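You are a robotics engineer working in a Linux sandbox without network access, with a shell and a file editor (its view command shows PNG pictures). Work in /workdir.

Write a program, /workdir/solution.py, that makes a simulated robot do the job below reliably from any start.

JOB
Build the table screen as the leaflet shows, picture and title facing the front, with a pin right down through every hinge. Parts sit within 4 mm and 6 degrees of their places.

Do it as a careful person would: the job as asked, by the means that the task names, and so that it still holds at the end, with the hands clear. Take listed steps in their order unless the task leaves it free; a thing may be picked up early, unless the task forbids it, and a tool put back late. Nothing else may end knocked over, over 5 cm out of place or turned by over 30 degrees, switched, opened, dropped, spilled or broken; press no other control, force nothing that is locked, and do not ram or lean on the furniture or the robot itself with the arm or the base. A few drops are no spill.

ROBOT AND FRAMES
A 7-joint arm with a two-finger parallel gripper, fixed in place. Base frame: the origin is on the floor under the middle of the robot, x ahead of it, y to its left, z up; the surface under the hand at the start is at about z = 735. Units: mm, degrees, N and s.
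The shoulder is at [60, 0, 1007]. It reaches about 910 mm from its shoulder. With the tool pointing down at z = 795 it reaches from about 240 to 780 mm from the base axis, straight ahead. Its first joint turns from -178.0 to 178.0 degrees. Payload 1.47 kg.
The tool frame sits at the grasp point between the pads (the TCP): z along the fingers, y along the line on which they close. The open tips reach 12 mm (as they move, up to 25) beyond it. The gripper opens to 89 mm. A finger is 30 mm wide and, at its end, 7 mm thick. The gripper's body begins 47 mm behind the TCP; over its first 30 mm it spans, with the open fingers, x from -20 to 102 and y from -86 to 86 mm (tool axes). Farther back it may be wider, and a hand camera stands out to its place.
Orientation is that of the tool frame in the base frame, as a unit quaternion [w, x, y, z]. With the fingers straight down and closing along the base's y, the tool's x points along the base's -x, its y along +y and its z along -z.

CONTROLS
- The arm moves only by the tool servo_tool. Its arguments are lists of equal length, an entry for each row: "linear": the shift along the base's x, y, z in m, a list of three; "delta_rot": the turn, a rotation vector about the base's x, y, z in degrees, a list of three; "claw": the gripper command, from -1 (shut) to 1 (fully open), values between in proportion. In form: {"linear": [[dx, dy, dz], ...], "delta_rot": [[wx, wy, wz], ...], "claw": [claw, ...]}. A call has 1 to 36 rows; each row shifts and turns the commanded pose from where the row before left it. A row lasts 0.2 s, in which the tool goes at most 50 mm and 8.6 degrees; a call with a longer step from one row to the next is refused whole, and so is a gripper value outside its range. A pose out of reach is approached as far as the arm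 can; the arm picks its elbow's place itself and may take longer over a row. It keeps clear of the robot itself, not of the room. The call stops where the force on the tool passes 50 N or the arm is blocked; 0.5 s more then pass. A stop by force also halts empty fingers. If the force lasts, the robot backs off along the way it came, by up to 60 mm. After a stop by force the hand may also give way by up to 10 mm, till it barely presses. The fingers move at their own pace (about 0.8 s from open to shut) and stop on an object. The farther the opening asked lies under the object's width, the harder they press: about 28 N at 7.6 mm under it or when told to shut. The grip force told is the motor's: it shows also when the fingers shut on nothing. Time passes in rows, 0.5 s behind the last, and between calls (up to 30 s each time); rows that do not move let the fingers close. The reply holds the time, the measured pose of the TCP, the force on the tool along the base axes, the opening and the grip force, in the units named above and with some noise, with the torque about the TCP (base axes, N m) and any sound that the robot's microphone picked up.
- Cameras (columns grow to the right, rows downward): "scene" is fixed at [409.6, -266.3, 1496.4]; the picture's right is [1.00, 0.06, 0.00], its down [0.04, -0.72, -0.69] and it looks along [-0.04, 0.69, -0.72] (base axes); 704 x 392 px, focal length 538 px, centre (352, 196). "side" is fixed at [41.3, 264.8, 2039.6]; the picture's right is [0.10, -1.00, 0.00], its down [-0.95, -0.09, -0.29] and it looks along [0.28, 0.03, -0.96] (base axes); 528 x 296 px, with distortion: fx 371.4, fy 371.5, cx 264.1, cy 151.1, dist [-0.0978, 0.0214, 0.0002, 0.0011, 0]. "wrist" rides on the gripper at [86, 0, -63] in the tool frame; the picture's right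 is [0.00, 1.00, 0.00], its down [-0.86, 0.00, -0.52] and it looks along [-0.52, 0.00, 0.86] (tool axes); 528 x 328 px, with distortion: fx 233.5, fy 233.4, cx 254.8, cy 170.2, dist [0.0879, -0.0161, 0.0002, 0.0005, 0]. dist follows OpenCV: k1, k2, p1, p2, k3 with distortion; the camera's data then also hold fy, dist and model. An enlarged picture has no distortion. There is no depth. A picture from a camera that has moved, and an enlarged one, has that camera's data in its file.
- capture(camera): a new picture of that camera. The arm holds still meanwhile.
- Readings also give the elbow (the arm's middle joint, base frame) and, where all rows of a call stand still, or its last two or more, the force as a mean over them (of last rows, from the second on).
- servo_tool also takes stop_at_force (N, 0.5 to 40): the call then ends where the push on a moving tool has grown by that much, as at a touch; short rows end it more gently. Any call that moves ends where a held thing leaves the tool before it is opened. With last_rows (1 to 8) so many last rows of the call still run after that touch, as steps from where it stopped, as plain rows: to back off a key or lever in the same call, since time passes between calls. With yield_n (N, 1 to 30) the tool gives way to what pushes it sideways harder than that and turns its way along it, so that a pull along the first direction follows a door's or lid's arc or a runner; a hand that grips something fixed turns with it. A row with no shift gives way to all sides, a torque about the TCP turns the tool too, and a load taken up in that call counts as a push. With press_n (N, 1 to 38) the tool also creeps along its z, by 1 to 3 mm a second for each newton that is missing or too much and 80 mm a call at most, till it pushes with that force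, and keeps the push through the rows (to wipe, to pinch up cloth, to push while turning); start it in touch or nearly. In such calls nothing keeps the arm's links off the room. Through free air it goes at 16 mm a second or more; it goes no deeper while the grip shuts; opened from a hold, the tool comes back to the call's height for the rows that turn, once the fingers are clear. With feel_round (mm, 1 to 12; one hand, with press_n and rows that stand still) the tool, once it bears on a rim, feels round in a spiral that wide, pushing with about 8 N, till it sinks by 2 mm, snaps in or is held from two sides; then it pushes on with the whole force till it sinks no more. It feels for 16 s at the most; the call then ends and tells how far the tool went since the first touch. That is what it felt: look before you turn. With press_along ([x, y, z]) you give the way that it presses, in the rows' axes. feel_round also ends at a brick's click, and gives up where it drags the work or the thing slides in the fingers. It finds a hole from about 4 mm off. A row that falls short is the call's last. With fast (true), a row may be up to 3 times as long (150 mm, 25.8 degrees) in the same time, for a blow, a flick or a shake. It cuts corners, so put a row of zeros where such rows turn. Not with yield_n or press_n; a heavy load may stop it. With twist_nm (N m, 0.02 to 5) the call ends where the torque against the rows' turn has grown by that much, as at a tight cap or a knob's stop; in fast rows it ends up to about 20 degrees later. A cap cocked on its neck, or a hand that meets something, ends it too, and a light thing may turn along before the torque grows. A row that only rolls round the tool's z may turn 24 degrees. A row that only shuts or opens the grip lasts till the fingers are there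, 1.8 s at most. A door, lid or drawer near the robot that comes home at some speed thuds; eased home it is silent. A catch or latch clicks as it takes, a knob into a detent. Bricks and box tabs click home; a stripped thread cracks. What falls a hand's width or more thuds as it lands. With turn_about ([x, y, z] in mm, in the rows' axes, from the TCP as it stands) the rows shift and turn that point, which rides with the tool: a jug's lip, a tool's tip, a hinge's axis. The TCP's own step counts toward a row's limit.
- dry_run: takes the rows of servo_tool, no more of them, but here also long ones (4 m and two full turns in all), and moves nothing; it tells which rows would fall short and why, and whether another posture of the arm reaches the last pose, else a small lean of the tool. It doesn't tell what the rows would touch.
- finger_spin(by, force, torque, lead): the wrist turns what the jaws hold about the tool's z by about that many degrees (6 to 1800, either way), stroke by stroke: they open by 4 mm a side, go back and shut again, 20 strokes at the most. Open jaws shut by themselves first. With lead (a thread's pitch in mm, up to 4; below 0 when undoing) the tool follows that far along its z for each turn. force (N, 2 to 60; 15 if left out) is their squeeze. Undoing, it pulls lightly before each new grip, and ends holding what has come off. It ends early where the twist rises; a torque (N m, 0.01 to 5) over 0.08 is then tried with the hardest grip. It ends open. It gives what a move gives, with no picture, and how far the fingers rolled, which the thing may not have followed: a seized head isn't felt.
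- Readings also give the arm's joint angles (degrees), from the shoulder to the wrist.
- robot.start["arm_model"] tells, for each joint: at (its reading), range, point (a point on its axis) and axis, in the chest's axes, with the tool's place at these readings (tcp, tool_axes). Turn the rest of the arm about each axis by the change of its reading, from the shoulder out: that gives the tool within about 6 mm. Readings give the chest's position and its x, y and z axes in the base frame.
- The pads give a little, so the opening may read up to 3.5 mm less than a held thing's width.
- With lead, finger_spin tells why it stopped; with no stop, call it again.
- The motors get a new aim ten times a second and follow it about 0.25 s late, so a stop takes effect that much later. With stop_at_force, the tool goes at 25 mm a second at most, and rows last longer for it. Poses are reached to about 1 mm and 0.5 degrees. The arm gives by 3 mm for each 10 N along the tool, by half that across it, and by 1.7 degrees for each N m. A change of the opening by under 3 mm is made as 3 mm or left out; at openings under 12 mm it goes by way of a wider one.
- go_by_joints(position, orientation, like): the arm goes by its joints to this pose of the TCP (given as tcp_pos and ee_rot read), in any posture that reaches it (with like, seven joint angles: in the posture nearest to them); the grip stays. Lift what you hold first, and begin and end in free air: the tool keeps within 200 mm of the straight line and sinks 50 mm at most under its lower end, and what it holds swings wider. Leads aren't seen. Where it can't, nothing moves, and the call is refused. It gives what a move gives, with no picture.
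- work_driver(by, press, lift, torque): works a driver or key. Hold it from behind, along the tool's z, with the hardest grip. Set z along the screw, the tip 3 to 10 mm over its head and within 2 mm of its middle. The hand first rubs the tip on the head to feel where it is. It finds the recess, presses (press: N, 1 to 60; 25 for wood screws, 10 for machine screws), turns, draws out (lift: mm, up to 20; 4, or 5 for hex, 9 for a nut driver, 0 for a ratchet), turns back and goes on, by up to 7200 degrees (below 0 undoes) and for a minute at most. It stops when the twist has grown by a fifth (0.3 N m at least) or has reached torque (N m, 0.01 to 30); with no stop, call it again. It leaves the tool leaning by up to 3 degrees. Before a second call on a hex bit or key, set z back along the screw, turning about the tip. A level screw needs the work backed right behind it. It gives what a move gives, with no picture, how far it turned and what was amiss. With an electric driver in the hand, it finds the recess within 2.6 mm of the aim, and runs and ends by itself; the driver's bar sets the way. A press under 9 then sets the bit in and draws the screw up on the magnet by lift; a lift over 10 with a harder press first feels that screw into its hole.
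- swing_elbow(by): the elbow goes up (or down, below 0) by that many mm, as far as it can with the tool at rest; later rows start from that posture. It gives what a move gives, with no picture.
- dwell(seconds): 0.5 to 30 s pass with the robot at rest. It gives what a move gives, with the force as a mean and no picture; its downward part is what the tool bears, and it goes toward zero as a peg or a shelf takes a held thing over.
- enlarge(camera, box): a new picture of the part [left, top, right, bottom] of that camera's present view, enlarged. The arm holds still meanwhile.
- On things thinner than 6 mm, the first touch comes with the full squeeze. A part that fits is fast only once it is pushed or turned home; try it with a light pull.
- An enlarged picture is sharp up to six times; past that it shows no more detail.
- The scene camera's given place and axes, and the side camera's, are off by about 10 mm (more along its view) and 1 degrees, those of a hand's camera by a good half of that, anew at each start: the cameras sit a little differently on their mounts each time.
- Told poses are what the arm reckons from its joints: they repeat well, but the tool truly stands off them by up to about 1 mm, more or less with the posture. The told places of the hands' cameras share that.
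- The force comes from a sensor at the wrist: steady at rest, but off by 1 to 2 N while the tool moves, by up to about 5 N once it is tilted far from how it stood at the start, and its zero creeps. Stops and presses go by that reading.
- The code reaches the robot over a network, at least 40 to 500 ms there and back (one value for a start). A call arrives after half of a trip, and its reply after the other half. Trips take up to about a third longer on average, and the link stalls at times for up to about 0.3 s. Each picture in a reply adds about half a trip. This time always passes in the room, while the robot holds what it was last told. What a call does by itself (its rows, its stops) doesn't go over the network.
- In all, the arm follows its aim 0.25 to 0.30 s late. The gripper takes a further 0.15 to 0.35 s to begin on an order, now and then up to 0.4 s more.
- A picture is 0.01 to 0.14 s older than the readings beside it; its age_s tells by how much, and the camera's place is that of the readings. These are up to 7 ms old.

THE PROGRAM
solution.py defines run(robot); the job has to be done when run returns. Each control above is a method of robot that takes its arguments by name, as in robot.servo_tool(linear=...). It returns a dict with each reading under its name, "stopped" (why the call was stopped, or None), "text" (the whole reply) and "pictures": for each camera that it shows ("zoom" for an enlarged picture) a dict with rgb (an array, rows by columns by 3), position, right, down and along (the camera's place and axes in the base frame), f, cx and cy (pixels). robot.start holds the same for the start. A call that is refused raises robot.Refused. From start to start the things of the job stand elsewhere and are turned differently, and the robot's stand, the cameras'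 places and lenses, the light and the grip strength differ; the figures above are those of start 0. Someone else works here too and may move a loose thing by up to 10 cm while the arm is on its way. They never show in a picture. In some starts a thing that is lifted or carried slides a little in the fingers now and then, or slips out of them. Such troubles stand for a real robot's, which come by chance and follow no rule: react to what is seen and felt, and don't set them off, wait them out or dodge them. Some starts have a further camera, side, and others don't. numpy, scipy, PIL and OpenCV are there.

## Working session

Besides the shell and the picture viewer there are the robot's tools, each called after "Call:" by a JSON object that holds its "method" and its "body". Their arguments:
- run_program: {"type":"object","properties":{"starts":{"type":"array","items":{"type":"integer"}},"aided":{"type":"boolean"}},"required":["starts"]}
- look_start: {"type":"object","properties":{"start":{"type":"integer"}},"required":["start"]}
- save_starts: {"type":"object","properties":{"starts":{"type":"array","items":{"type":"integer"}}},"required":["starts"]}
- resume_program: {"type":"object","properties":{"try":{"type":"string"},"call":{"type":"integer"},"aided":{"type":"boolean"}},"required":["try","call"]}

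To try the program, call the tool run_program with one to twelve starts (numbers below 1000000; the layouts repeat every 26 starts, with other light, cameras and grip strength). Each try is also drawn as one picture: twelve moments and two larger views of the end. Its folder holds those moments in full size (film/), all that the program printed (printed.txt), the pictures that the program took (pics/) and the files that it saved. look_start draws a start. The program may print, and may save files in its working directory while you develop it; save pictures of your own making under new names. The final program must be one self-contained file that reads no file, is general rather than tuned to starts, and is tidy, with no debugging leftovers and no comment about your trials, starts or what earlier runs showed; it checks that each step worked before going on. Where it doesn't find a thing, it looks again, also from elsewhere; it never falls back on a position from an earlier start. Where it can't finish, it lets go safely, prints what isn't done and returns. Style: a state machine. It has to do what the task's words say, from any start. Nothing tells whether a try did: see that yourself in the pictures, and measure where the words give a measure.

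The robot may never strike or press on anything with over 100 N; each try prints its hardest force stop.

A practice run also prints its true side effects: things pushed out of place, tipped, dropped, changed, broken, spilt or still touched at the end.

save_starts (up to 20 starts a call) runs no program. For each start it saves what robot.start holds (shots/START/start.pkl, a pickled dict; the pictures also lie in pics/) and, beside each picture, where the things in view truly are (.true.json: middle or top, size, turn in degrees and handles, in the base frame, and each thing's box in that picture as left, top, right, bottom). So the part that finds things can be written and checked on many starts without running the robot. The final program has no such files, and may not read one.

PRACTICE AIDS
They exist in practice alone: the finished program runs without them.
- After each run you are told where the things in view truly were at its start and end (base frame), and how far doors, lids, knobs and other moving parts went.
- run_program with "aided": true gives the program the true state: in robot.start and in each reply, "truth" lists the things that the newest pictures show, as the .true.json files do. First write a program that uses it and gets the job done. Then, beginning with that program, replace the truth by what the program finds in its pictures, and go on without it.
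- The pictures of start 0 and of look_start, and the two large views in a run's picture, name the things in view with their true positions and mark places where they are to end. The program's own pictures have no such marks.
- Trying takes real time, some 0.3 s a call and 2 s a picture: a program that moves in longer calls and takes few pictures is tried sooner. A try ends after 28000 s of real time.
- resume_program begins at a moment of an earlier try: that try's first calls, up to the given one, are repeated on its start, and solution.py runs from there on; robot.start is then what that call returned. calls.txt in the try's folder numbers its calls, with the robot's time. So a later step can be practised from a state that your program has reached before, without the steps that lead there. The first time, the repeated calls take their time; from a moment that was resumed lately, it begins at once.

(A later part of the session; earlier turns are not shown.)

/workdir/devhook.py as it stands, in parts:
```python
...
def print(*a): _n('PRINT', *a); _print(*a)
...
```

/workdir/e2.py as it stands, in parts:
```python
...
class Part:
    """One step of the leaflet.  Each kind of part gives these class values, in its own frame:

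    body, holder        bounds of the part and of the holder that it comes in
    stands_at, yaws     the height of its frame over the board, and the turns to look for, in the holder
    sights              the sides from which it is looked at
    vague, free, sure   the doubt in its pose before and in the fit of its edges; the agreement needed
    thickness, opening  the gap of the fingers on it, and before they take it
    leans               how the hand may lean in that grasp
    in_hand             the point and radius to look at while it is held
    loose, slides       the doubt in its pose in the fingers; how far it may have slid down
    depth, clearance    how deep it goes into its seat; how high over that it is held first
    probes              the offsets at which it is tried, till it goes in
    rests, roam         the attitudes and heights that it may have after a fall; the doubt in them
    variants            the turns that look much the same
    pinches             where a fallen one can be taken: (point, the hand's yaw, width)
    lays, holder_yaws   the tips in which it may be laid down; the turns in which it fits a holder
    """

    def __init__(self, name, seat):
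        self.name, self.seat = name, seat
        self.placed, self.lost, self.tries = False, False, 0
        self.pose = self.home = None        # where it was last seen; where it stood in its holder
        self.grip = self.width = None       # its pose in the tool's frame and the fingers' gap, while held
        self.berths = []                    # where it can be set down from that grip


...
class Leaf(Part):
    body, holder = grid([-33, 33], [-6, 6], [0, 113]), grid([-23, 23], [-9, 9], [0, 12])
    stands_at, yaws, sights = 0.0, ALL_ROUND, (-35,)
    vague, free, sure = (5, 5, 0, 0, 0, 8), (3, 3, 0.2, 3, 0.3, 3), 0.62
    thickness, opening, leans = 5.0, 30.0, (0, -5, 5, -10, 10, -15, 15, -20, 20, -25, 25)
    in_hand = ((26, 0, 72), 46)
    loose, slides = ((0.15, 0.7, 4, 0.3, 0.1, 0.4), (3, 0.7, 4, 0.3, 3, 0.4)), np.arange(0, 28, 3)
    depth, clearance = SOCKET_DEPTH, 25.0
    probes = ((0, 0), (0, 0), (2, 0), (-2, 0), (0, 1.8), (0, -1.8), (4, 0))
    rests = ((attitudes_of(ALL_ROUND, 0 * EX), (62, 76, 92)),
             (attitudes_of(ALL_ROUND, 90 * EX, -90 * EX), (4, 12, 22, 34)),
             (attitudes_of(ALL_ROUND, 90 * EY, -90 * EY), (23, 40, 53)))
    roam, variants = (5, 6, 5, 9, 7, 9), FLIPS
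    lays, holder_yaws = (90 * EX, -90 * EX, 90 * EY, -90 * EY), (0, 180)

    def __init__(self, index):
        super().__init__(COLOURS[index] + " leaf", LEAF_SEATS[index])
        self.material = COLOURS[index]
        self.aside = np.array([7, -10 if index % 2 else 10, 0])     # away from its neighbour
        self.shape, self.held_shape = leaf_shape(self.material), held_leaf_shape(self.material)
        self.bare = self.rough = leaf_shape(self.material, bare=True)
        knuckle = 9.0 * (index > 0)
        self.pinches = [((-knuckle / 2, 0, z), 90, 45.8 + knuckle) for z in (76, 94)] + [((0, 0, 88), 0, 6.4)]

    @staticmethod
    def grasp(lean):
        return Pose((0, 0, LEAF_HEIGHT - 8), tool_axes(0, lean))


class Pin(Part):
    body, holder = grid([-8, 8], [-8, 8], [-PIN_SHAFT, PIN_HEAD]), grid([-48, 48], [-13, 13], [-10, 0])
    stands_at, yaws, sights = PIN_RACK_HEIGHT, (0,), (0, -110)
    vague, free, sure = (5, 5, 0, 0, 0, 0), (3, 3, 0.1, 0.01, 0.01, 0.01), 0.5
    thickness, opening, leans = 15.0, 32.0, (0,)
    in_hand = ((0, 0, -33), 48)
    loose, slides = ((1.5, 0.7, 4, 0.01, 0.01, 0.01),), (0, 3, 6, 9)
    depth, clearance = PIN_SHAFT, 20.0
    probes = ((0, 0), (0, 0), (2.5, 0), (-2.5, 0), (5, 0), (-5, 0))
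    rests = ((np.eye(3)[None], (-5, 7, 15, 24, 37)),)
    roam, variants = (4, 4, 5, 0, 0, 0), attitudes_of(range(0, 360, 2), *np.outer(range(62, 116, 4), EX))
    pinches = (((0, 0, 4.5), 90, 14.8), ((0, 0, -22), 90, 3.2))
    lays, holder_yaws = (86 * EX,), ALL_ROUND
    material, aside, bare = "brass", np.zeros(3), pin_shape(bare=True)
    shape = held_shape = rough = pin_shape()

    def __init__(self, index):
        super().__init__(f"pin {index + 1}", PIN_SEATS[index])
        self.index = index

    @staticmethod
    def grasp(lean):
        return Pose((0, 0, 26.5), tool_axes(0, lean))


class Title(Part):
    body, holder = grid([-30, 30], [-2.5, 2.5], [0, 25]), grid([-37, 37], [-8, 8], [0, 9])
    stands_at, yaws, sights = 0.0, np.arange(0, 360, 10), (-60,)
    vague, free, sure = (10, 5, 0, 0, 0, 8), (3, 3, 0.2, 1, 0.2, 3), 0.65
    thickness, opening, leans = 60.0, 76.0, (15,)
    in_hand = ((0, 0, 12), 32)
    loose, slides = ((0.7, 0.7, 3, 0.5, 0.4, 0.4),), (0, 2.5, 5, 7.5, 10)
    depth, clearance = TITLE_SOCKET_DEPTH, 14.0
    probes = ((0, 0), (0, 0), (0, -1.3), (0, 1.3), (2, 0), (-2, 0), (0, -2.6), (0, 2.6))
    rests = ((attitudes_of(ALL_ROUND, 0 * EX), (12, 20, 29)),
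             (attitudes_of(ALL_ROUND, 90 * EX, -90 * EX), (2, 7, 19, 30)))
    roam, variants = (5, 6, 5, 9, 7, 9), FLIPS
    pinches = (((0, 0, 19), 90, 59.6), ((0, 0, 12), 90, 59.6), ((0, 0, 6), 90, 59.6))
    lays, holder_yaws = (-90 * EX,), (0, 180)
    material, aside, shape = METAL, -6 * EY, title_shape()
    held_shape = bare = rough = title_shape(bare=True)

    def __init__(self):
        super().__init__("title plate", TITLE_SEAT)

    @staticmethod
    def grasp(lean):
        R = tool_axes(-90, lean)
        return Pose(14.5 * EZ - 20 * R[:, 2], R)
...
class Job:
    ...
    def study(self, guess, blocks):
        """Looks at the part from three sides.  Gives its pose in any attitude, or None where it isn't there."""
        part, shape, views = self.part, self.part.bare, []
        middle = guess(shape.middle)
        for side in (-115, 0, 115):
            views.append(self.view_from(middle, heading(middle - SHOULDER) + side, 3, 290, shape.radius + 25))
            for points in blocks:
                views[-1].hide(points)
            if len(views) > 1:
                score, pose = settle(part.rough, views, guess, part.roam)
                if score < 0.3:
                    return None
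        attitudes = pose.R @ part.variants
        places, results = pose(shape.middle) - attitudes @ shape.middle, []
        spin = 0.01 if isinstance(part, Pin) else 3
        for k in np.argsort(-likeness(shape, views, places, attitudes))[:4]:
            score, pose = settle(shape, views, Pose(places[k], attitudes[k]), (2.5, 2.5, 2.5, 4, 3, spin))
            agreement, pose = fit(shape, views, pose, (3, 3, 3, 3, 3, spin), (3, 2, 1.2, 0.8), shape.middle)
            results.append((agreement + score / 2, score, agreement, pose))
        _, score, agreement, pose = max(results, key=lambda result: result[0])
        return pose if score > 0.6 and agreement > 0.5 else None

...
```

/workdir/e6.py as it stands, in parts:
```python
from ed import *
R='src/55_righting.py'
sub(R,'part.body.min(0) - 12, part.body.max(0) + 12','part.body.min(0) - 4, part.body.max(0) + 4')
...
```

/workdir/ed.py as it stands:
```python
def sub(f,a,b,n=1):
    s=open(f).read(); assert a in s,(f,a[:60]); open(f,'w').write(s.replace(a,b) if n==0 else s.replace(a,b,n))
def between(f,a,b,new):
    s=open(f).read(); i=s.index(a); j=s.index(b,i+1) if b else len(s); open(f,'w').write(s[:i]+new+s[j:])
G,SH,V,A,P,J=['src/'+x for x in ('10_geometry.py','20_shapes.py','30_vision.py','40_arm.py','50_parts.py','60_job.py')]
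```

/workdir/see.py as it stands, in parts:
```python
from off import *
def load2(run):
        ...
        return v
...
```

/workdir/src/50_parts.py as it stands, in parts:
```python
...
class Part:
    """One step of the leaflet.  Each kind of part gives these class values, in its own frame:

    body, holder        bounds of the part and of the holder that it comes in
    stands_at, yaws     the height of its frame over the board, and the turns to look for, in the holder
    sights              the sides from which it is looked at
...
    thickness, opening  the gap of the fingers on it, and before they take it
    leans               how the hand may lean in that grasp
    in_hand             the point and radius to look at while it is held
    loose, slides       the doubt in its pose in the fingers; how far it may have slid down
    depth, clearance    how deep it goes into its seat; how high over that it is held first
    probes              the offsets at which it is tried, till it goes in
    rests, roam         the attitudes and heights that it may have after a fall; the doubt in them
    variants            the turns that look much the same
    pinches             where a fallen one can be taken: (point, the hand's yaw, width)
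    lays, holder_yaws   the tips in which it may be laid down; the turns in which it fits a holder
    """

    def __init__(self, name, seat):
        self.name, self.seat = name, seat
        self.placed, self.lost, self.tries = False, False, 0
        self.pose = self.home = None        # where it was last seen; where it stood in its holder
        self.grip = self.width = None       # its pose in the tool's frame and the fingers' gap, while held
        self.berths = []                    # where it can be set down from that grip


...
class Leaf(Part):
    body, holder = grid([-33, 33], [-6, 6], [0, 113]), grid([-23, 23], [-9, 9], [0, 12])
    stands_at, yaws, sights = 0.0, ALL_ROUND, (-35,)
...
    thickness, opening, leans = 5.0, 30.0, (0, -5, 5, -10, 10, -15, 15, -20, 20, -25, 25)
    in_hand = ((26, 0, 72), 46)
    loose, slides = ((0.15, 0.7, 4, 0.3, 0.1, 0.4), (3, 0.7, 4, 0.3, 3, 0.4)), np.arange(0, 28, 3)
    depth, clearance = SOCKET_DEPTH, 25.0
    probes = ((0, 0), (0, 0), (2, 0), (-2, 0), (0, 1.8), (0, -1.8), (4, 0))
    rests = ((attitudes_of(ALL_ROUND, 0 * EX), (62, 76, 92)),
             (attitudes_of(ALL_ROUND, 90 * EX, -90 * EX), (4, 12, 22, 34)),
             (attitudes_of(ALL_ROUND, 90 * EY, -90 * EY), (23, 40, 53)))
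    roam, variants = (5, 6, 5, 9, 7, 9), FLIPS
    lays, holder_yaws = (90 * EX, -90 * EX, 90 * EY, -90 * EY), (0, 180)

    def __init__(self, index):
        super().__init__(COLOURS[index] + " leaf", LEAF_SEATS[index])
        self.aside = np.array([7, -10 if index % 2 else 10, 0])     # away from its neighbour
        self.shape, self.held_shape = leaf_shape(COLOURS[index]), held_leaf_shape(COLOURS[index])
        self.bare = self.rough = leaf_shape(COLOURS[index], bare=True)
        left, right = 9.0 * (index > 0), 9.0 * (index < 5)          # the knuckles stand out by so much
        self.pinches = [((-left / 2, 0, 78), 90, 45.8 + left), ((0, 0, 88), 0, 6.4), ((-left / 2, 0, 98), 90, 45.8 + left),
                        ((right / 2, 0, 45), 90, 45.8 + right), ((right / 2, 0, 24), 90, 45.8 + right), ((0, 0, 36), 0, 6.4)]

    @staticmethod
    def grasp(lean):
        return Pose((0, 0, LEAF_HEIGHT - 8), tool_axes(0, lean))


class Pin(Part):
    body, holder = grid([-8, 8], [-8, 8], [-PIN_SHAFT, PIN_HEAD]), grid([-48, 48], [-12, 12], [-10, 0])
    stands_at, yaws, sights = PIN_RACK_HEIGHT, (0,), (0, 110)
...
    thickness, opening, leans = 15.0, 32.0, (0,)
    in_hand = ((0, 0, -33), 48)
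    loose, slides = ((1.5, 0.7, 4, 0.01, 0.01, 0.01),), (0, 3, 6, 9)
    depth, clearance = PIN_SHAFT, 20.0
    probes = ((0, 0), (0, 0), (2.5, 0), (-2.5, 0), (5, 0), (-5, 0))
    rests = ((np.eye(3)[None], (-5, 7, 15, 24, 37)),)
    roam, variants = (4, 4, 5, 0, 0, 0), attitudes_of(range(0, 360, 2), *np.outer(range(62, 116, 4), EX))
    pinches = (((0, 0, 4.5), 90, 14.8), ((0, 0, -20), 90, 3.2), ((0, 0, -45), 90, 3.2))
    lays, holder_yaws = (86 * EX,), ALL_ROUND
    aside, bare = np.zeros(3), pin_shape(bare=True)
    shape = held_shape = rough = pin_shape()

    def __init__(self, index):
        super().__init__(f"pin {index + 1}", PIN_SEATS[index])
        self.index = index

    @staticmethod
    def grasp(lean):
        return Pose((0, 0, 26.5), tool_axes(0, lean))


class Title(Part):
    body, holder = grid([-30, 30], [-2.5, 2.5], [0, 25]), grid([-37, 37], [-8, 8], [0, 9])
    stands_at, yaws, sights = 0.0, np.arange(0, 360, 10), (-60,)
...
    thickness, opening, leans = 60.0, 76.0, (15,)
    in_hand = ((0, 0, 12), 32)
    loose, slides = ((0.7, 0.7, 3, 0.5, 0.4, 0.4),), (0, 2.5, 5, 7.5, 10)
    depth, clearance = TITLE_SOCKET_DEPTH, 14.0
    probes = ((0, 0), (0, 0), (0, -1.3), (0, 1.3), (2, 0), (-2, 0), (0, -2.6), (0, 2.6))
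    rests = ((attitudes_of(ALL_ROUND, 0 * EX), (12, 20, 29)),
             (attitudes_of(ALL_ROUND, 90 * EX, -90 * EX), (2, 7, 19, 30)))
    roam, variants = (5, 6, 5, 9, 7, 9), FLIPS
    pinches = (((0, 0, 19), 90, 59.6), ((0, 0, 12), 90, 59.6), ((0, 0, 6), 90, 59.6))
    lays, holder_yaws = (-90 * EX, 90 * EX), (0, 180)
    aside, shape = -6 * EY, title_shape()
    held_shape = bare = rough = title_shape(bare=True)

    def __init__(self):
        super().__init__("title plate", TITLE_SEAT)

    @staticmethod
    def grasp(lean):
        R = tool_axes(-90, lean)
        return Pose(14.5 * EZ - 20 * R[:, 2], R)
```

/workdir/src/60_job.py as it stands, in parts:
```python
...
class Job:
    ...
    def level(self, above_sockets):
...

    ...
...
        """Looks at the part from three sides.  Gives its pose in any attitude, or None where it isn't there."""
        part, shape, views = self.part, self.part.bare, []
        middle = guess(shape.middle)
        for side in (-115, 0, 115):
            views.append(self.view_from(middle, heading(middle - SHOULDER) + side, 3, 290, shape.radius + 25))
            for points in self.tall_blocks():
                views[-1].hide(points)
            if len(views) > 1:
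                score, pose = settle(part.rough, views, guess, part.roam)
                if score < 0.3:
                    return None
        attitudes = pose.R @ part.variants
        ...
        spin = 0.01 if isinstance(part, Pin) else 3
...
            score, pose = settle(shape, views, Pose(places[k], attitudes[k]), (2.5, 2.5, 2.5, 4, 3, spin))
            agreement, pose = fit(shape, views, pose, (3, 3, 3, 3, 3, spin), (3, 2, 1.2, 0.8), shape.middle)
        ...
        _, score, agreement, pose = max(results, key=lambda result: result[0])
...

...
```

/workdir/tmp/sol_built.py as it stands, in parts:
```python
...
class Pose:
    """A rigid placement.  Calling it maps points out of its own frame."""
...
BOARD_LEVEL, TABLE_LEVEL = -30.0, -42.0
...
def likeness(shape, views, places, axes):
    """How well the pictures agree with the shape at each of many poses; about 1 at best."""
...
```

```bash
cd /workdir && cat > e7.py <<'E'
from ed import *
R='src/55_righting.py'
sub(P,'''    vague, free, sure   the doubt in its pose before and in the fit of its edges; the agreement needed
''','''    vague, free         the doubt in its pose there, before and in the fit of its edges
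    sure, alike         the agreement of its edges and the likeness that it takes to believe a sighting
''')
sub(P,'vague, free, sure = (5, 5, 0, 0, 0, 8), (3, 3, 0.2, 3, 0.3, 3), 0.62','vague, free, sure, alike = (5, 5, 0, 0, 0, 8), (3, 3, 0.2, 3, 0.3, 3), 0.62, 0.72')
sub(P,'vague, free, sure = (5, 5, 0, 0, 0, 0), (3, 3, 0.1, 0.01, 0.01, 0.01), 0.5','vague, free, sure, alike = (5, 5, 0, 0, 0, 0), (3, 3, 0.1, 0.01, 0.01, 0.01), 0.55, 0.62')
sub(P,'vague, free, sure = (10, 5, 0, 0, 0, 8), (3, 3, 0.2, 1, 0.2, 3), 0.65','vague, free, sure, alike = (10, 5, 0, 0, 0, 8), (3, 3, 0.2, 1, 0.2, 3), 0.65, 0.8')
sub(J,'return pose if score > 0.6 and agreement > 0.5 else None','return pose if score > part.alike and agreement > part.sure - 0.1 else None')
sub(J,'''        for k in np.argsort(-likeness(shape, views, places, attitudes))[:4]:
''','''        sunk = np.maximum(self.level(BOARD_LEVEL - 2) - places[:, 2] - attitudes[:, 2, 2] * part.body[:, 2].min(), 0)
        for k in np.argsort(sunk / 40 - likeness(shape, views, places, attitudes))[:4]:
''')
E
python3 e7.py; cat > t_seat.py <<'E'
from see import *
# likeness / agreement of each kind in its seat, and with the seat empty
for run in ('025_start57','025_start55','025_start56'):
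    D,view,pl=load2(run); parts={p.name:p for p in [Leaf(i) for i in range(6)]+[Pin(i) for i in range(5)]+[Title()]}
    out=[]; skip=False
    for i,l in enumerate(D['pics']):
        if not l['tag'].startswith(('seen_in','<listcomp')) or not l['fits']: continue
        q,p,pcs=max(l['fits'],key=lambda f:f[0]); p=Pose(*p)
        part=min(parts.values(),key=lambda a:np.linalg.norm(pl(a.seat.p)-p.p))
        out.append('%s %.2f/%.2f'%(part.name[:5],q,likeness(part.shape,[view(i)],p.p[None],p.R)[0]))
    print(run,' | '.join(out))
E
python3 t_seat.py
```

```text
025_start57 purpl 0.83/0.83 | blue  0.87/0.87 | teal  0.79/1.09 | green 0.90/0.84 | orang 0.75/0.87 | red l 0.92/0.84 | purpl 0.66/0.75 | blue  0.67/0.74 | pin 1 0.63/0.83 | pin 1 0.63/0.68 | teal  0.64/0.97 | pin 2 0.19/0.11 | pin 2 0.19/0.26 | teal  0.65/0.94 | pin 2 0.67/0.72 | pin 2 0.67/0.67 | green 0.69/0.79 | pin 3 0.15/0.20 | pin 3 0.15/-0.09 | green 0.68/0.80 | pin 3 0.71/0.76 | pin 3 0.71/0.65 | orang 0.63/0.77 | orang 0.61/0.78 | orang 0.65/0.79 | pin 4 0.68/0.71 | pin 4 0.68/0.66 | red l 0.91/0.84 | red l 0.90/0.86 | red l 0.93/0.86 | pin 5 0.62/0.74 | pin 5 0.62/0.65 | title 0.66/0.50
025_start55 purpl 0.84/0.87 | blue  0.88/0.85 | teal  0.83/1.00 | green 0.90/0.97 | orang 0.82/0.82 | red l 0.88/0.95 | purpl 0.67/0.78 | blue  0.67/0.73 | pin 1 0.77/0.81 | pin 1 0.77/0.70 | teal  0.66/0.84 | pin 2 0.73/0.73 | pin 2 0.73/0.69 | green 0.69/0.80 | pin 3 0.15/0.19 | pin 3 0.15/-0.14 | green 0.68/0.78 | pin 3 0.73/0.78 | pin 3 0.73/0.65 | orang 0.64/0.76 | pin 4 0.15/0.18 | pin 4 0.15/0.15 | orang 0.62/0.71 | orang 0.67/0.74
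025_start56 purpl 0.88/0.89 | blue  0.89/0.83 | teal  0.80/0.97 | green 0.92/0.82 | orang 0.90/0.84 | red l 0.95/0.81 | purpl 0.67/0.73 | blue  0.72/0.64 | pin 1 0.77/0.81 | pin 1 0.77/0.69 | teal  0.68/0.89 | pin 2 0.19/0.17 | pin 2 0.19/0.05 | teal  0.68/0.95 | pin 2 0.76/0.73 | pin 2 0.76/0.66 | green 0.67/0.76 | pin 3 0.72/0.74 | pin 3 0.72/0.65 | orang 0.74/0.74 | pin 4 0.76/0.75 | pin 4 0.76/0.66 | red l 0.95/0.85 | red l 0.90/0.85 | red l 0.94/0.86 | pin 5 0.13/0.19 | pin 5 0.13/-0.12 | red l 0.93/0.76
```

```bash
cd /workdir && wc -l src/*.py && cat src/60_job.py
```

```text
   96 src/10_geometry.py
  151 src/20_shapes.py
  256 src/30_vision.py
  159 src/40_arm.py
  112 src/50_parts.py
   97 src/55_righting.py
  582 src/60_job.py
 1453 total
# ---------------------------------------------------------------- the job

TOUCH = 7.0         # N


class Job:
    """A state machine: each state is a method that returns the next one.

    find_plinth, calibrate and survey come first.  Then each part goes through choose, align_hinge (a pin),
    locate, pick, carry, insert, release and check, and inspect ends the job.  A part that is not where it
    should be goes through search, lift_fallen and set_down; any other trouble leads to recover.
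    """

    def __init__(self, robot):
        self.robot, self.arm = robot, Arm(robot)
        self.leaves = [Leaf(i) for i in range(6)]
        self.parts = self.leaves + [Pin(j) for j in range(5)] + [Title()]
        self.part = self.plinth = None
        self.calibrated = False
        self.views, self.surveys = [], 0    # pictures of the board; the surveys since anything was touched
        self.troubles = 0

    def run(self):
        state = self.find_plinth
        while state:
            try:
                state = state()
            except (Trouble, self.robot.Refused) as trouble:
                print(f"{state.__name__}: {trouble}")
                if state == self.give_up:
                    break
                self.troubles += 1
                state = self.recover if self.troubles < 20 else self.give_up
        undone = [part.name for part in self.parts if not part.placed]
        print("Not done: " + ", ".join(undone) if undone else "The screen is built.")

    # ---- helpers

    def level(self, above_sockets):
        return self.plinth.p[2] + above_sockets

    @property
    def free_level(self):
        """At this height of the TCP the empty hand clears the parts."""
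        return self.level(155)

    @property
    def carry_level(self):
        """At this height of the TCP the held part clears the others."""
        return self.level(130) + max(35, -(self.part.grip(self.part.body) @ self.arm.aim.R[2]).min())

    def view_from(self, point, yaw, lean, distance, radius, level=None):
        if self.arm.twisted:
            self.arm.untwist()
        self.arm.travel(self.arm.stance(point, yaw, lean, distance), level or self.free_level)
        return self.arm.look(point, radius)

    def holding(self):
        part = self.part
        return bool(part and part.grip) and self.arm.opening == 0 and abs(self.arm.gap - part.width) < min(3, part.width / 2)

    # ---- finding the plinth

    def slab_candidates(self, views):
        spots = grid(span(800, 12), span(800, 12), [SURFACE + 30])
        spots = spots[abs(np.hypot(*spots[:, :2].T) - 525) < 275]
        found = []
        for view in views:
            pixels = view.project(spots)
            dark = view.read(view.map("shade"), pixels) * view.read(view.clear, pixels) > 0.3
            found += candidates(SLAB, [view], spots[dark], attitudes_of(np.arange(0, 180, 7.5), 0 * EX), 2, 100)
        return [pose for score, pose in sorted(found, key=lambda pair: -pair[0]) if score > 0.45][:4]

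    def hide_placed(self, view, plinth):
        for part in self.parts:
            if part.placed:
                view.hide_shape(part.shape, plinth @ self.plinth.inverse() @ part.pose)

    def sight_plinth(self, guess):
        """Looks at the plinth from above.  Gives its pose, or None where it isn't there."""
        view = self.view_from(guess.p, guess.yaw + 30, -10, 380, 190, HIGH)
        rise, tilt = (0.01, 0.001) if self.calibrated else (15, 1)
        _, pose = max((settle(PLINTH, [view], guess.turned(flip), (20, 20, rise, 0, 0, 5)) for flip in (0, 180)),
                      key=lambda pair: pair[0])
        self.hide_placed(view, pose)
        agreement, pose = fit(PLINTH, [view], pose, (9, 9, rise, tilt, tilt, 2))
        return pose if agreement > 0.6 else None

    def follow_plinth(self, plinth):
        """Takes note that the board stands elsewhere, with all that is on it."""
        if self.calibrated:
            shift = plinth @ self.plinth.inverse()
            for part in self.parts:
                part.pose, part.home = part.pose and shift @ part.pose, part.home and shift @ part.home
                part.berths = [(shift @ place, short) for place, short in part.berths]
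        self.plinth, self.views, self.surveys = plinth, [], 0

    def find_plinth(self):
        views = [View(picture, Camera(told_pose(picture))) for picture in self.robot.start["pictures"].values()]
        for bearing in (None, 0, 45, 90, -45, -90):
            if bearing is not None:
                views = [self.view_from(520 * toward(bearing) + SURFACE * EZ, bearing + 90, -15, 430, 400, HIGH)]
            for guess in self.slab_candidates(views):
                z = self.plinth.p[2] if self.calibrated else guess.p[2] + 12
                guess = Pose(np.r_[guess.p[:2], z], guess.R).turned(180 * (wrap(guess.yaw - heading(guess.p)) < 0))
                plinth = self.sight_plinth(guess)
                if plinth:
                    self.follow_plinth(plinth)
                    return self.resume if self.calibrated else self.calibrate
        print("The plinth is nowhere to be seen.")
        return self.give_up

    def calibrate(self):
        sightings = []
        for x, yaw, lean, distance in ((0, 180, -25, 300), (0, 180, 10, 260), (-100, 150, 0, 240), (-90, 90, -25, 260),
                                       (90, 90, -25, 260), (100, 30, 0, 240), (0, 0, 10, 260), (0, 0, -25, 300),
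                                       (-80, -25, 0, 240), (0, -40, 0, 400)):
            view = self.view_from(self.plinth((x, 0, 0)), self.plinth.yaw + yaw, lean, distance, 0.37 * distance)
            _, pose = settle(PLINTH, [view], self.plinth, (12, 12, 10, 0, 0, 1.5))
            agreement, pose = fit(PLINTH, [view], pose, (9, 9, 9, 1, 1, 2))
            if agreement > 0.6:
                sightings.append((view, pose))
        if len(sightings) < 7:
            raise Trouble("too few clear views of the plinth")
        agreement, self.plinth = calibrate(self.arm.camera, sightings)
        if agreement < 0.6:
            self.arm.camera.mount = self.arm.told_mount
            raise Trouble("the views of the plinth disagree")
        self.calibrated = True
        return self.survey

    # ---- finding the parts

    def photograph_board(self):
        """Takes pictures of the whole board; from other places each time that nothing came of it."""
        rounds = (((-290, -80, -110, 10), (-110, -130, -130, 10), (110, -130, -50, 10), (290, -80, -70, 10)),
                  ((280, -50, 0, -15), (90, -90, 30, -15), (-90, -90, 150, -15), (-280, -50, 180, -15)),
                  ((-260, -110, -170, -25), (-80, -130, 120, -25), (80, -130, 60, -25), (260, -110, -10, -25)))
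        self.arm.rise(self.free_level)
        self.arm.grip(FULL_GAP)
        views = [self.view_from(self.plinth((x, y, 10)), self.plinth.yaw + yaw, lean, 360, 160)
                 for x, y, yaw, lean in rounds[self.surveys % len(rounds)]]
        for view in views:
            self.hide_placed(view, self.plinth)
        self.surveys += 1
        return views

    def survey(self):
        self.views = self.photograph_board()
        return self.choose

    def spots(self, material, height):
        """Places at that height over the board where the pictures show the material."""
        points = [np.zeros((0, 3))]
        for view in self.views:
            rows, columns = np.nonzero((view.map(material) > 0.5) & (view.clear > 0))
            points.append(view.on_level(np.c_[columns, rows], self.level(BOARD_LEVEL + height)))
        local = self.plinth.inverse()(np.vstack(points))
        local = local[(abs(local[:, 0]) < 440) & (abs(local[:, 1] + 80) < 180)]
        cells = np.unique((local[:, :2] / 4).round(), axis=0) * 4
        return self.plinth(np.c_[cells, np.full(len(cells), BOARD_LEVEL + height)])

    def whereabouts(self, part):
        """Where the survey seems to show the part as it stands in a holder, the likeliest first."""
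        spots = self.spots(part.shape.material, part.stands_at + part.shape.middle[2])
        spots = spots[(abs(self.plinth.inverse()(spots)[:, :2]) > (175, 50)).any(1)]
        attitudes = self.plinth.R @ attitudes_of(part.yaws, 0 * EX)
        found = candidates(part.shape, self.views, spots, attitudes, 5, max(20, part.shape.radius))
        return [pose for score, pose in found if score > 0.3]

    def examine(self, part, guess):
        """Looks at a standing part from close by.  Gives its pose, or None where it isn't there."""
        shape = part.shape
        for _ in range(3):
            view = self.view_from(guess(shape.middle), guess.yaw + part.sights[0], 0, 230, shape.radius + 20)
            results = []
            for flip in (0, 180)[:1 + shape.flat]:
                score, pose = settle(shape, [view], guess.turned(flip), part.vague)
                agreement, pose = fit(shape, [view], pose, part.free, (5, 2.5, 1.2, 0.8))
                results.append((score + agreement / 4, score, agreement, pose))
            _, score, agreement, pose = max(results, key=lambda result: result[0])
            if score < 0.5 or agreement < 0.35:
                return None
            if np.linalg.norm(pose.p - guess.p) < 12 and abs(wrap(pose.yaw - guess.yaw)) < 25 and agreement > part.sure:
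                return pose
            guess = pose
        return None

    def choose(self):
        part = self.part = next((part for part in self.parts if not part.placed), None)
        if part is None:
            return self.inspect
        if not self.views or (isinstance(part, Title) and not part.lost and not self.surveys):
            return self.survey
        part.tries += 1
        if part.tries > 9:
            return self.give_up
        return self.align_hinge if isinstance(part, Pin) else self.search if part.lost else self.locate

    def find_standing(self, part):
        """Finds the part in its holder, and blots it and all false leads out of the survey."""
        last_seen = [part.pose] if part.pose and part.pose.tilt < 1 else []
        for guess in last_seen + self.whereabouts(part):
            pose = self.examine(part, guess)
            for view in self.views:
                view.hide_shape(part.shape, pose or guess)
            if pose:
                part.pose = pose.upright()
                part.home = part.home or part.pose
                return True
        return False

    def locate(self):
        self.arm.rise(self.free_level)
        self.arm.grip(max(self.part.opening, 60))
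        if self.find_standing(self.part):
            return self.pick
        return self.search if self.surveys else self.survey

    # ---- moving a part

    def take(self, grasp, width):
        """Lowers the open fingers round the part, grips it and lifts it."""
        arm, part = self.arm, self.part
        target = part.pose @ grasp
        arm.move(target.shifted(45 * EZ))
        part.lost, self.surveys = True, 0
        if arm.move(target, 3, TOUCH) and arm.pose.p[2] > target.p[2] + 1.5:
            raise Trouble(f"the fingers met something over the {part.name}")
        arm.grip(0)
        part.grip, part.width = grasp.inverse(), width
        if not self.holding():
            raise Trouble(f"the fingers missed the {part.name}")
        arm.move(drawn_in(target.shifted((20 - part.body[:, 2].min()) * EZ)), 10)

    def pick(self):
        arm, part = self.arm, self.part
        seat = self.plinth @ part.seat
        grasps = [part.grasp(lean) for lean in part.leans]
        grasp = next((g for g in grasps if all(in_reach((at @ g).shifted(45 * EZ)) for at in (part.pose, seat))), None)
        if grasp is None:
            return self.lift_fallen
        arm.opening, part.berths = part.opening, [(part.pose, 0.0)]
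        arm.travel((part.pose @ grasp).shifted(45 * EZ), self.free_level, bound_for=seat.p)
        self.take(grasp, part.thickness)
        return self.carry

    def hold_at(self, pose, step, touch=None):
        """Moves the held part to the pose.  Tells whether it met something."""
        met = self.arm.move(pose @ self.part.grip.inverse(), step, touch)
        if not self.holding():
            raise Trouble(f"the {self.part.name} slipped out")
        return met

    def hover(self, seat, aside):
        return seat @ Pose(aside + (self.part.depth + self.part.clearance) * EZ)

    def carry(self):
        arm, part = self.arm, self.part
        hover = self.hover(self.plinth @ part.seat, part.aside)
        target, level = hover @ part.grip.inverse(), self.carry_level
        arm.rise(level, 25)
        if isinstance(part, Title) and abs(wrap(tool_yaw(target.R) - tool_yaw(arm.aim.R))) < 15:
            arm.move(drawn_in(at_level(target, level)), 30)
        else:
            arm.travel(target, level, 30)
        self.hold_at(hover, 5, TOUCH)
        return self.insert

    def see_grip(self):
        """Sees how the part sits in the fingers.  Gives the picture, with the hand and the part blotted out."""
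        arm, part = self.arm, self.part
        held = arm.pose @ part.grip
        view = arm.look(held(part.in_hand[0]), part.in_hand[1], fingers=not isinstance(part, Leaf))
        pivot = part.grip.inverse()((0, 0, 10))
        for spread in part.loose:
            agreement, pose = max((fit(part.held_shape, [view], held.shifted(-slide * EZ), spread, (2.5, 1.2, 0.6), pivot)
                                   for slide in part.slides), key=lambda pair: pair[0] + 0.003 * pair[1].p[2])
            if agreement > 0.6:
                held, part.grip = pose, view.carrier.inverse() @ pose
                break
        view.hide_fingers(arm.gap)
        view.hide_shape(part.shape, held)
        return view

    def see_seat(self):
        """Gives the held part's seat as seen from here."""
        part, view = self.part, self.see_grip()
        if isinstance(part, Pin):
            leaf = self.leaves[part.index + 1]
            agreement, pose = fit(leaf.shape, [view], leaf.pose, (1, 1, 0.05, 0.5, 0.05, 0.3), (2, 1, 0.6))
            seat = Pose(pose((-KNUCKLE_X, 0, LEAF_HEIGHT)), self.plinth.R)
        elif isinstance(part, Title):
            return self.plinth @ part.seat
        else:
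            self.hide_placed(view, self.plinth)
            agreement, plinth = fit(PLINTH, [view], self.plinth, (1, 1, 0.05, 0.01, 0.01, 0.03), (2, 1, 0.8))
            seat = plinth @ part.seat
        if agreement < 0.45:
            raise Trouble(f"the seat of the {part.name} is not where it was")
        return seat

    def lower_into(self, see, probes, aside=np.zeros(3), short=0.0):
        """Feels the held part into the seat that `see` gives, to `short` of the end.  Tells whether it went in."""
        arm, part = self.arm, self.part
        for x, y in probes:
            seat = see()
            way = ((aside * (1, 0, 0) + (x, y, part.depth + 6), 3), ((x, y, part.depth + 4), 2),
                   ((x, y, short or -3), 1.2 if part.depth < 20 else 2.5))
            for place, step in way:
                if self.hold_at(seat @ Pose(place), step, TOUCH):
                    break
            height = (arm.pose @ part.grip).p[2] - seat.p[2]
            if height < min(part.depth - 3.5, 6 + short):
                return True
            arm.move(arm.aim.shifted(max(part.depth + 8 - height, 5) * EZ), 5)
            self.hold_at(self.hover(seat, aside), 5, TOUCH)
        return False

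    def insert(self):
        return self.release if self.lower_into(self.see_seat, self.part.probes, self.part.aside) else self.set_down

    def let_go(self):
        arm, part = self.arm, self.part
        arm.grip(*((13, 5) if part.width < 8 else (part.width + SPARE, 2)))
        part.grip = None
        arm.move(drawn_in(arm.aim.shifted(45 * EZ)), 12)

    def release(self):
        self.let_go()
        return self.check

    # ---- checking

    def seen_in_seat(self, part):
        """Looks at the part's seat.  Gives the part's pose there, or None where it isn't there."""
        seat, shape = self.plinth @ part.seat, part.shape
        self.arm.opening = max(part.opening, 60)
        views = [self.view_from(seat(shape.middle), seat.yaw + sight, 0, 230, shape.radius + 20) for sight in part.sights]
        if isinstance(part, Pin):
            spread, starts = (2, 2, 4, 0.01, 0.01, 0.01), [seat.shifted(proud * EZ) for proud in range(0, 50, 6)]
        else:
            spread, starts = (1, 1, 1, 3, 0.5, 1), [seat @ Pose(R=turn(lean * EX)) for lean in (0, -4.5, 4.5)]
        agreement, pose = max((fit(shape, views, start, spread) for start in starts), key=lambda pair: pair[0])
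        return pose if agreement > 0.45 else None

    def straighten(self, leaf):
        """A leaf has play in its socket; fingers that close round it without gripping set it upright."""
        arm = self.arm
        target = self.plinth @ leaf.seat @ leaf.grasp(0)
        arm.opening = 34
        arm.travel(target.shifted(45 * EZ), self.free_level)
        if not arm.move(target.shifted(12 * EZ), 3, TOUCH):
            arm.grip(8, 4)
            arm.grip(13, 4)
        arm.move(target.shifted(45 * EZ), 12)

    def press_home(self, pin):
        """Pushes a pin that stands proud down with the tips of the shut fingers."""
        arm, seat = self.arm, self.plinth @ pin.seat
        tips = Pose((0, 0, PIN_HEAD + finger_reach(0)), tool_axes(0))
        above = (pin.pose @ tips).shifted(15 * EZ)
        arm.opening = 0
        arm.travel(above, self.free_level)
        arm.move(above)
        arm.move(above.shifted((seat.p[2] - pin.pose.p[2] - 18) * EZ), 2, 2 * TOUCH)
        arm.move(above, 12)

    def stands_right(self, part):
        """Sees that the part is in its seat, and sets it right where it leans or stands proud."""
        seat, middle = self.plinth @ part.seat, part.shape.middle
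        for touch_ups in range(3, -1, -1):
            pose = self.seen_in_seat(part)
            if pose is None:
                return False
            part.pose = pose
            if touch_ups and isinstance(part, Leaf) and pose.tilt > 1.5:
                self.straighten(part)
            elif touch_ups and isinstance(part, Pin) and pose.p[2] > seat.p[2] + 1.8:
                self.press_home(part)
            else:
                return np.linalg.norm(pose(middle) - seat(middle)) < 3

    def check(self):
        self.part.placed = self.stands_right(self.part)
        return self.choose

    def align_hinge(self):
        """Both leaves have to stand upright for their knuckles to line up; a pinned leaf does."""
        index = self.part.index
        for leaf in self.leaves[index + bool(index):index + 2]:
            if not self.stands_right(leaf):
                leaf.placed = False
                return self.choose
        return self.locate

    def inspect(self):
        """A last look at the whole screen, from two sides.  The pins hold the leaves in their sockets."""
        middle = self.plinth((0, 0, 60))
        self.arm.opening = FULL_GAP
        views = [self.view_from(middle, self.plinth.yaw + side, 5, 330, 115) for side in (-50, 10)]
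        for part in self.parts[len(self.leaves):]:
            agreement, pose = fit(part.shape, views, part.pose, (2, 2, 2, 0.01, 0.01, 0.01))
            if agreement < 0.4 or np.linalg.norm(pose.p - self.plinth(part.seat.p)) > 3:
                part.placed = self.stands_right(part)
        return self.withdraw if all(part.placed for part in self.parts) else self.choose

    def withdraw(self):
        self.arm.rise(HIGH)
        return None

    # ---- a part that has fallen or strayed

    def tall_blocks(self):
        """Bounds of the parts that are in their places, and of the pins' rack."""
        return ([part.pose(part.body) for part in self.parts if part.placed]
                + [part.home(part.holder) for part in self.parts if part.home and isinstance(part, Pin)])

    def socket_blocks(self):
        return [(self.plinth @ at)(grid([-x - 1, x + 1], [-y - 1, y + 1], [-10, 1])) for at, x, y in RIMS]

    def all_blocks(self):
        """Bounds of all that is in the way of the hand, with the leaflet behind the board and the robot's foot."""
        others = [part for part in self.parts if part is not self.part]
        for part in others:
            if not part.pose:
                self.find_standing(part)
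        fixed = [grid([-700, 700], [-700, 700], [TABLE_LEVEL]), grid([-400, 400], [-215, 105], [BOARD_LEVEL]),
                 grid([-171, 171], [-46, 46], [-13]), grid([-500, 500], [110, 300], [240])]
        fixed += [grid([146, 181], [25, 56], [-14]) * corner for corner in grid([-1, 1], [-1, 1], [1])]
        return ([self.plinth(points) for points in fixed] + self.socket_blocks() + [rod(0, (150, 2000))]
                + [part.home(part.holder) for part in self.parts if part.home]
                + [part.pose(part.body) for part in others if part.pose])

    def strays(self):
        """Where two new surveys seem to show the part, in any attitude, the likeliest first."""
        shape, found = self.part.rough, []
        self.views = self.photograph_board() + self.photograph_board()
        for view in self.views:
            for points in self.tall_blocks() + self.socket_blocks() * (shape.material == "brass"):
                view.hide(points)
        for attitudes, heights in self.part.rests:
            spots = np.vstack([self.spots(shape.material, height) for height in heights])
            found += candidates(shape, self.views, spots, attitudes, 8, 30)
        return [pose for score, pose in sorted(found, key=lambda pair: -pair[0]) if score > 0.3][:8]

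    def study(self, guess):
        """Looks at the part from three sides.  Gives its pose in any attitude, or None where it isn't there."""
        part, shape, views = self.part, self.part.bare, []
        middle = guess(shape.middle)
        for side in (-115, 0, 115):
            views.append(self.view_from(middle, heading(middle - SHOULDER) + side, 3, 290, shape.radius + 25))
            for points in self.tall_blocks():
                views[-1].hide(points)
            if len(views) > 1:
                score, pose = settle(part.rough, views, guess, part.roam)
                if score < 0.3:
                    return None
        attitudes = pose.R @ part.variants
        places, results = pose(shape.middle) - attitudes @ shape.middle, []
        spin = 0.01 if isinstance(part, Pin) else 3
        sunk = np.maximum(self.level(BOARD_LEVEL - 2) - places[:, 2] - attitudes[:, 2, 2] * part.body[:, 2].min(), 0)
        for k in np.argsort(sunk / 40 - likeness(shape, views, places, attitudes))[:4]:
            score, pose = settle(shape, views, Pose(places[k], attitudes[k]), (2.5, 2.5, 2.5, 4, 3, spin))
            agreement, pose = fit(shape, views, pose, (3, 3, 3, 3, 3, spin), (3, 2, 1.2, 0.8), shape.middle)
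            results.append((agreement + score / 2 + 0.04 * (k == 0), score, agreement, pose))
        _, score, agreement, pose = max(results, key=lambda result: result[0])
        return pose if score > part.alike and agreement > part.sure - 0.1 else None

    def search(self):
        """Looks for the part where it was last seen, and then all over the board."""
        part = self.part
        self.arm.rise(self.free_level)
        self.arm.grip(FULL_GAP)
        pose = (part.pose and self.study(part.pose)) or next(filter(None, map(self.study, self.strays())), None)
        if pose is None:
            return self.choose
        part.pose, seat = pose, self.plinth @ part.seat
        if np.linalg.norm(pose(part.body) - seat(part.body), axis=1).max() < 3:
            part.placed = True
            return self.choose
        if pose.tilt > 7:
            return self.lift_fallen
        part.pose = pose.upright()
        return self.pick

    def lift_fallen(self):
        """Takes the part with the hand aslant, so that it can be stood in an empty holder."""
        arm, part = self.arm, self.part
        holders = [other.home.turned(yaw) for other in self.parts for yaw in part.holder_yaws
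                   if type(other) is type(part) and other.home and (other.placed or other is part)]
        clearings = self.plinth(grid(span(330, 30), range(-180, 61, 30), [BOARD_LEVEL]))
        for plan in Righting(part, self.all_blocks(), holders, clearings).plans(part.pose):
            target = part.pose @ plan.grasp
            try:
                arm.swing(target)
            except self.robot.Refused:
                continue
            arm.grip(plan.width + SPARE)
            part.berths = plan.berths
            arm.move(drawn_in(at_level(target, self.level(190))))
            if arm.move(target.shifted(45 * EZ), 5, TOUCH):
                raise Trouble(f"the hand met something on its way to the {part.name}")
            self.take(plan.grasp, plan.width)
            return self.set_down
        print(f"There is no room to take the {part.name}.")
        return self.give_up

    def see_bare_grip(self):
        """Sees how a part that was taken aslant sits in the fingers; it may have turned about their line."""
        arm, part = self.arm, self.part
        held, pivot = arm.pose @ part.grip, part.grip.inverse()((0, 0, finger_reach(part.width) - 5))
        view = arm.look(held(part.body.mean(0)), 0.62 * np.ptp(part.body, axis=0).max())
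        line = abs(part.grip.R[1])
        spread = np.r_[1.5 - 1.2 * line, 0.2 + 3 * line]
        agreement, pose = max((fit(part.bare, [view], held.nudged(np.r_[0, 0, -slide, 0, 0, 0]), spread, pivot=pivot)
                               for slide in part.slides[:4]), key=lambda pair: pair[0])
        if agreement > 0.55:
            part.grip = view.carrier.inverse() @ pose

    def set_down(self):
        """Brings the held part to the first of its berths that the arm reaches, and lets go of it there."""
        arm, part = self.arm, self.part
        for place, short in part.berths:
            try:
                arm.swing(place @ part.grip.inverse())
                break
            except self.robot.Refused:
                continue
        else:
            raise Trouble(f"no place for the {part.name} is in reach")
        arm.move(drawn_in(at_level(place @ part.grip.inverse(), self.carry_level)), 25)
        upright = place.tilt < 1
        self.hold_at(self.hover(place, 0) if upright else place.shifted(20 * EZ), 5, TOUCH)

        def see():
            self.see_bare_grip()
            return place
        along = part.grip.R[1, :2]
        probes = [a * along + b * along[::-1] * (1, -1)
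                  for a, b in ((0, 0), (0, 0), (0, 1.7), (0, -1.7), (1.7, 0), (-1.7, 0), (0, 3.4), (0, -3.4))]
        if not (upright and self.lower_into(see, probes, short=short)):
            self.hold_at(place.shifted(short * EZ), 2, TOUCH)
        self.let_go()
        part.pose = place
        arm.untwist()
        return self.choose

    # ---- when things go wrong

    def recover(self):
        """Gets the hand clear and the arm into a plain posture, and sees that the plinth is still there."""
        arm, part = self.arm, self.part
        if part and not self.holding():
            arm.grip(max(arm.opening, min(arm.gap + SPARE, FULL_GAP), 30))
        arm.move(drawn_in(arm.aim.shifted(45 * EZ * (arm.aim.p[2] < HIGH - 45))), 12)
        arm.untwist()
        plinth = self.calibrated and self.sight_plinth(self.plinth)
        if not plinth:
            return self.find_plinth
        if np.linalg.norm(plinth(PLINTH.probes[0].points) - self.plinth(PLINTH.probes[0].points), axis=1).max() > 2:
            self.follow_plinth(plinth)
        return self.resume

    def resume(self):
        if self.holding():
            return self.set_down
        if self.part and self.part.grip:
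            self.part.grip = None
            return self.check
        return self.choose

    def give_up(self):
        """Lowers whatever is in the hand till it rests, lets go and withdraws."""
        if self.holding():
            self.arm.move(self.arm.aim.shifted((self.level(TABLE_LEVEL) - self.arm.aim.p[2]) * EZ), 5, TOUCH)
            self.let_go()
        return self.withdraw


def run(robot):
    Job(robot).run()
```

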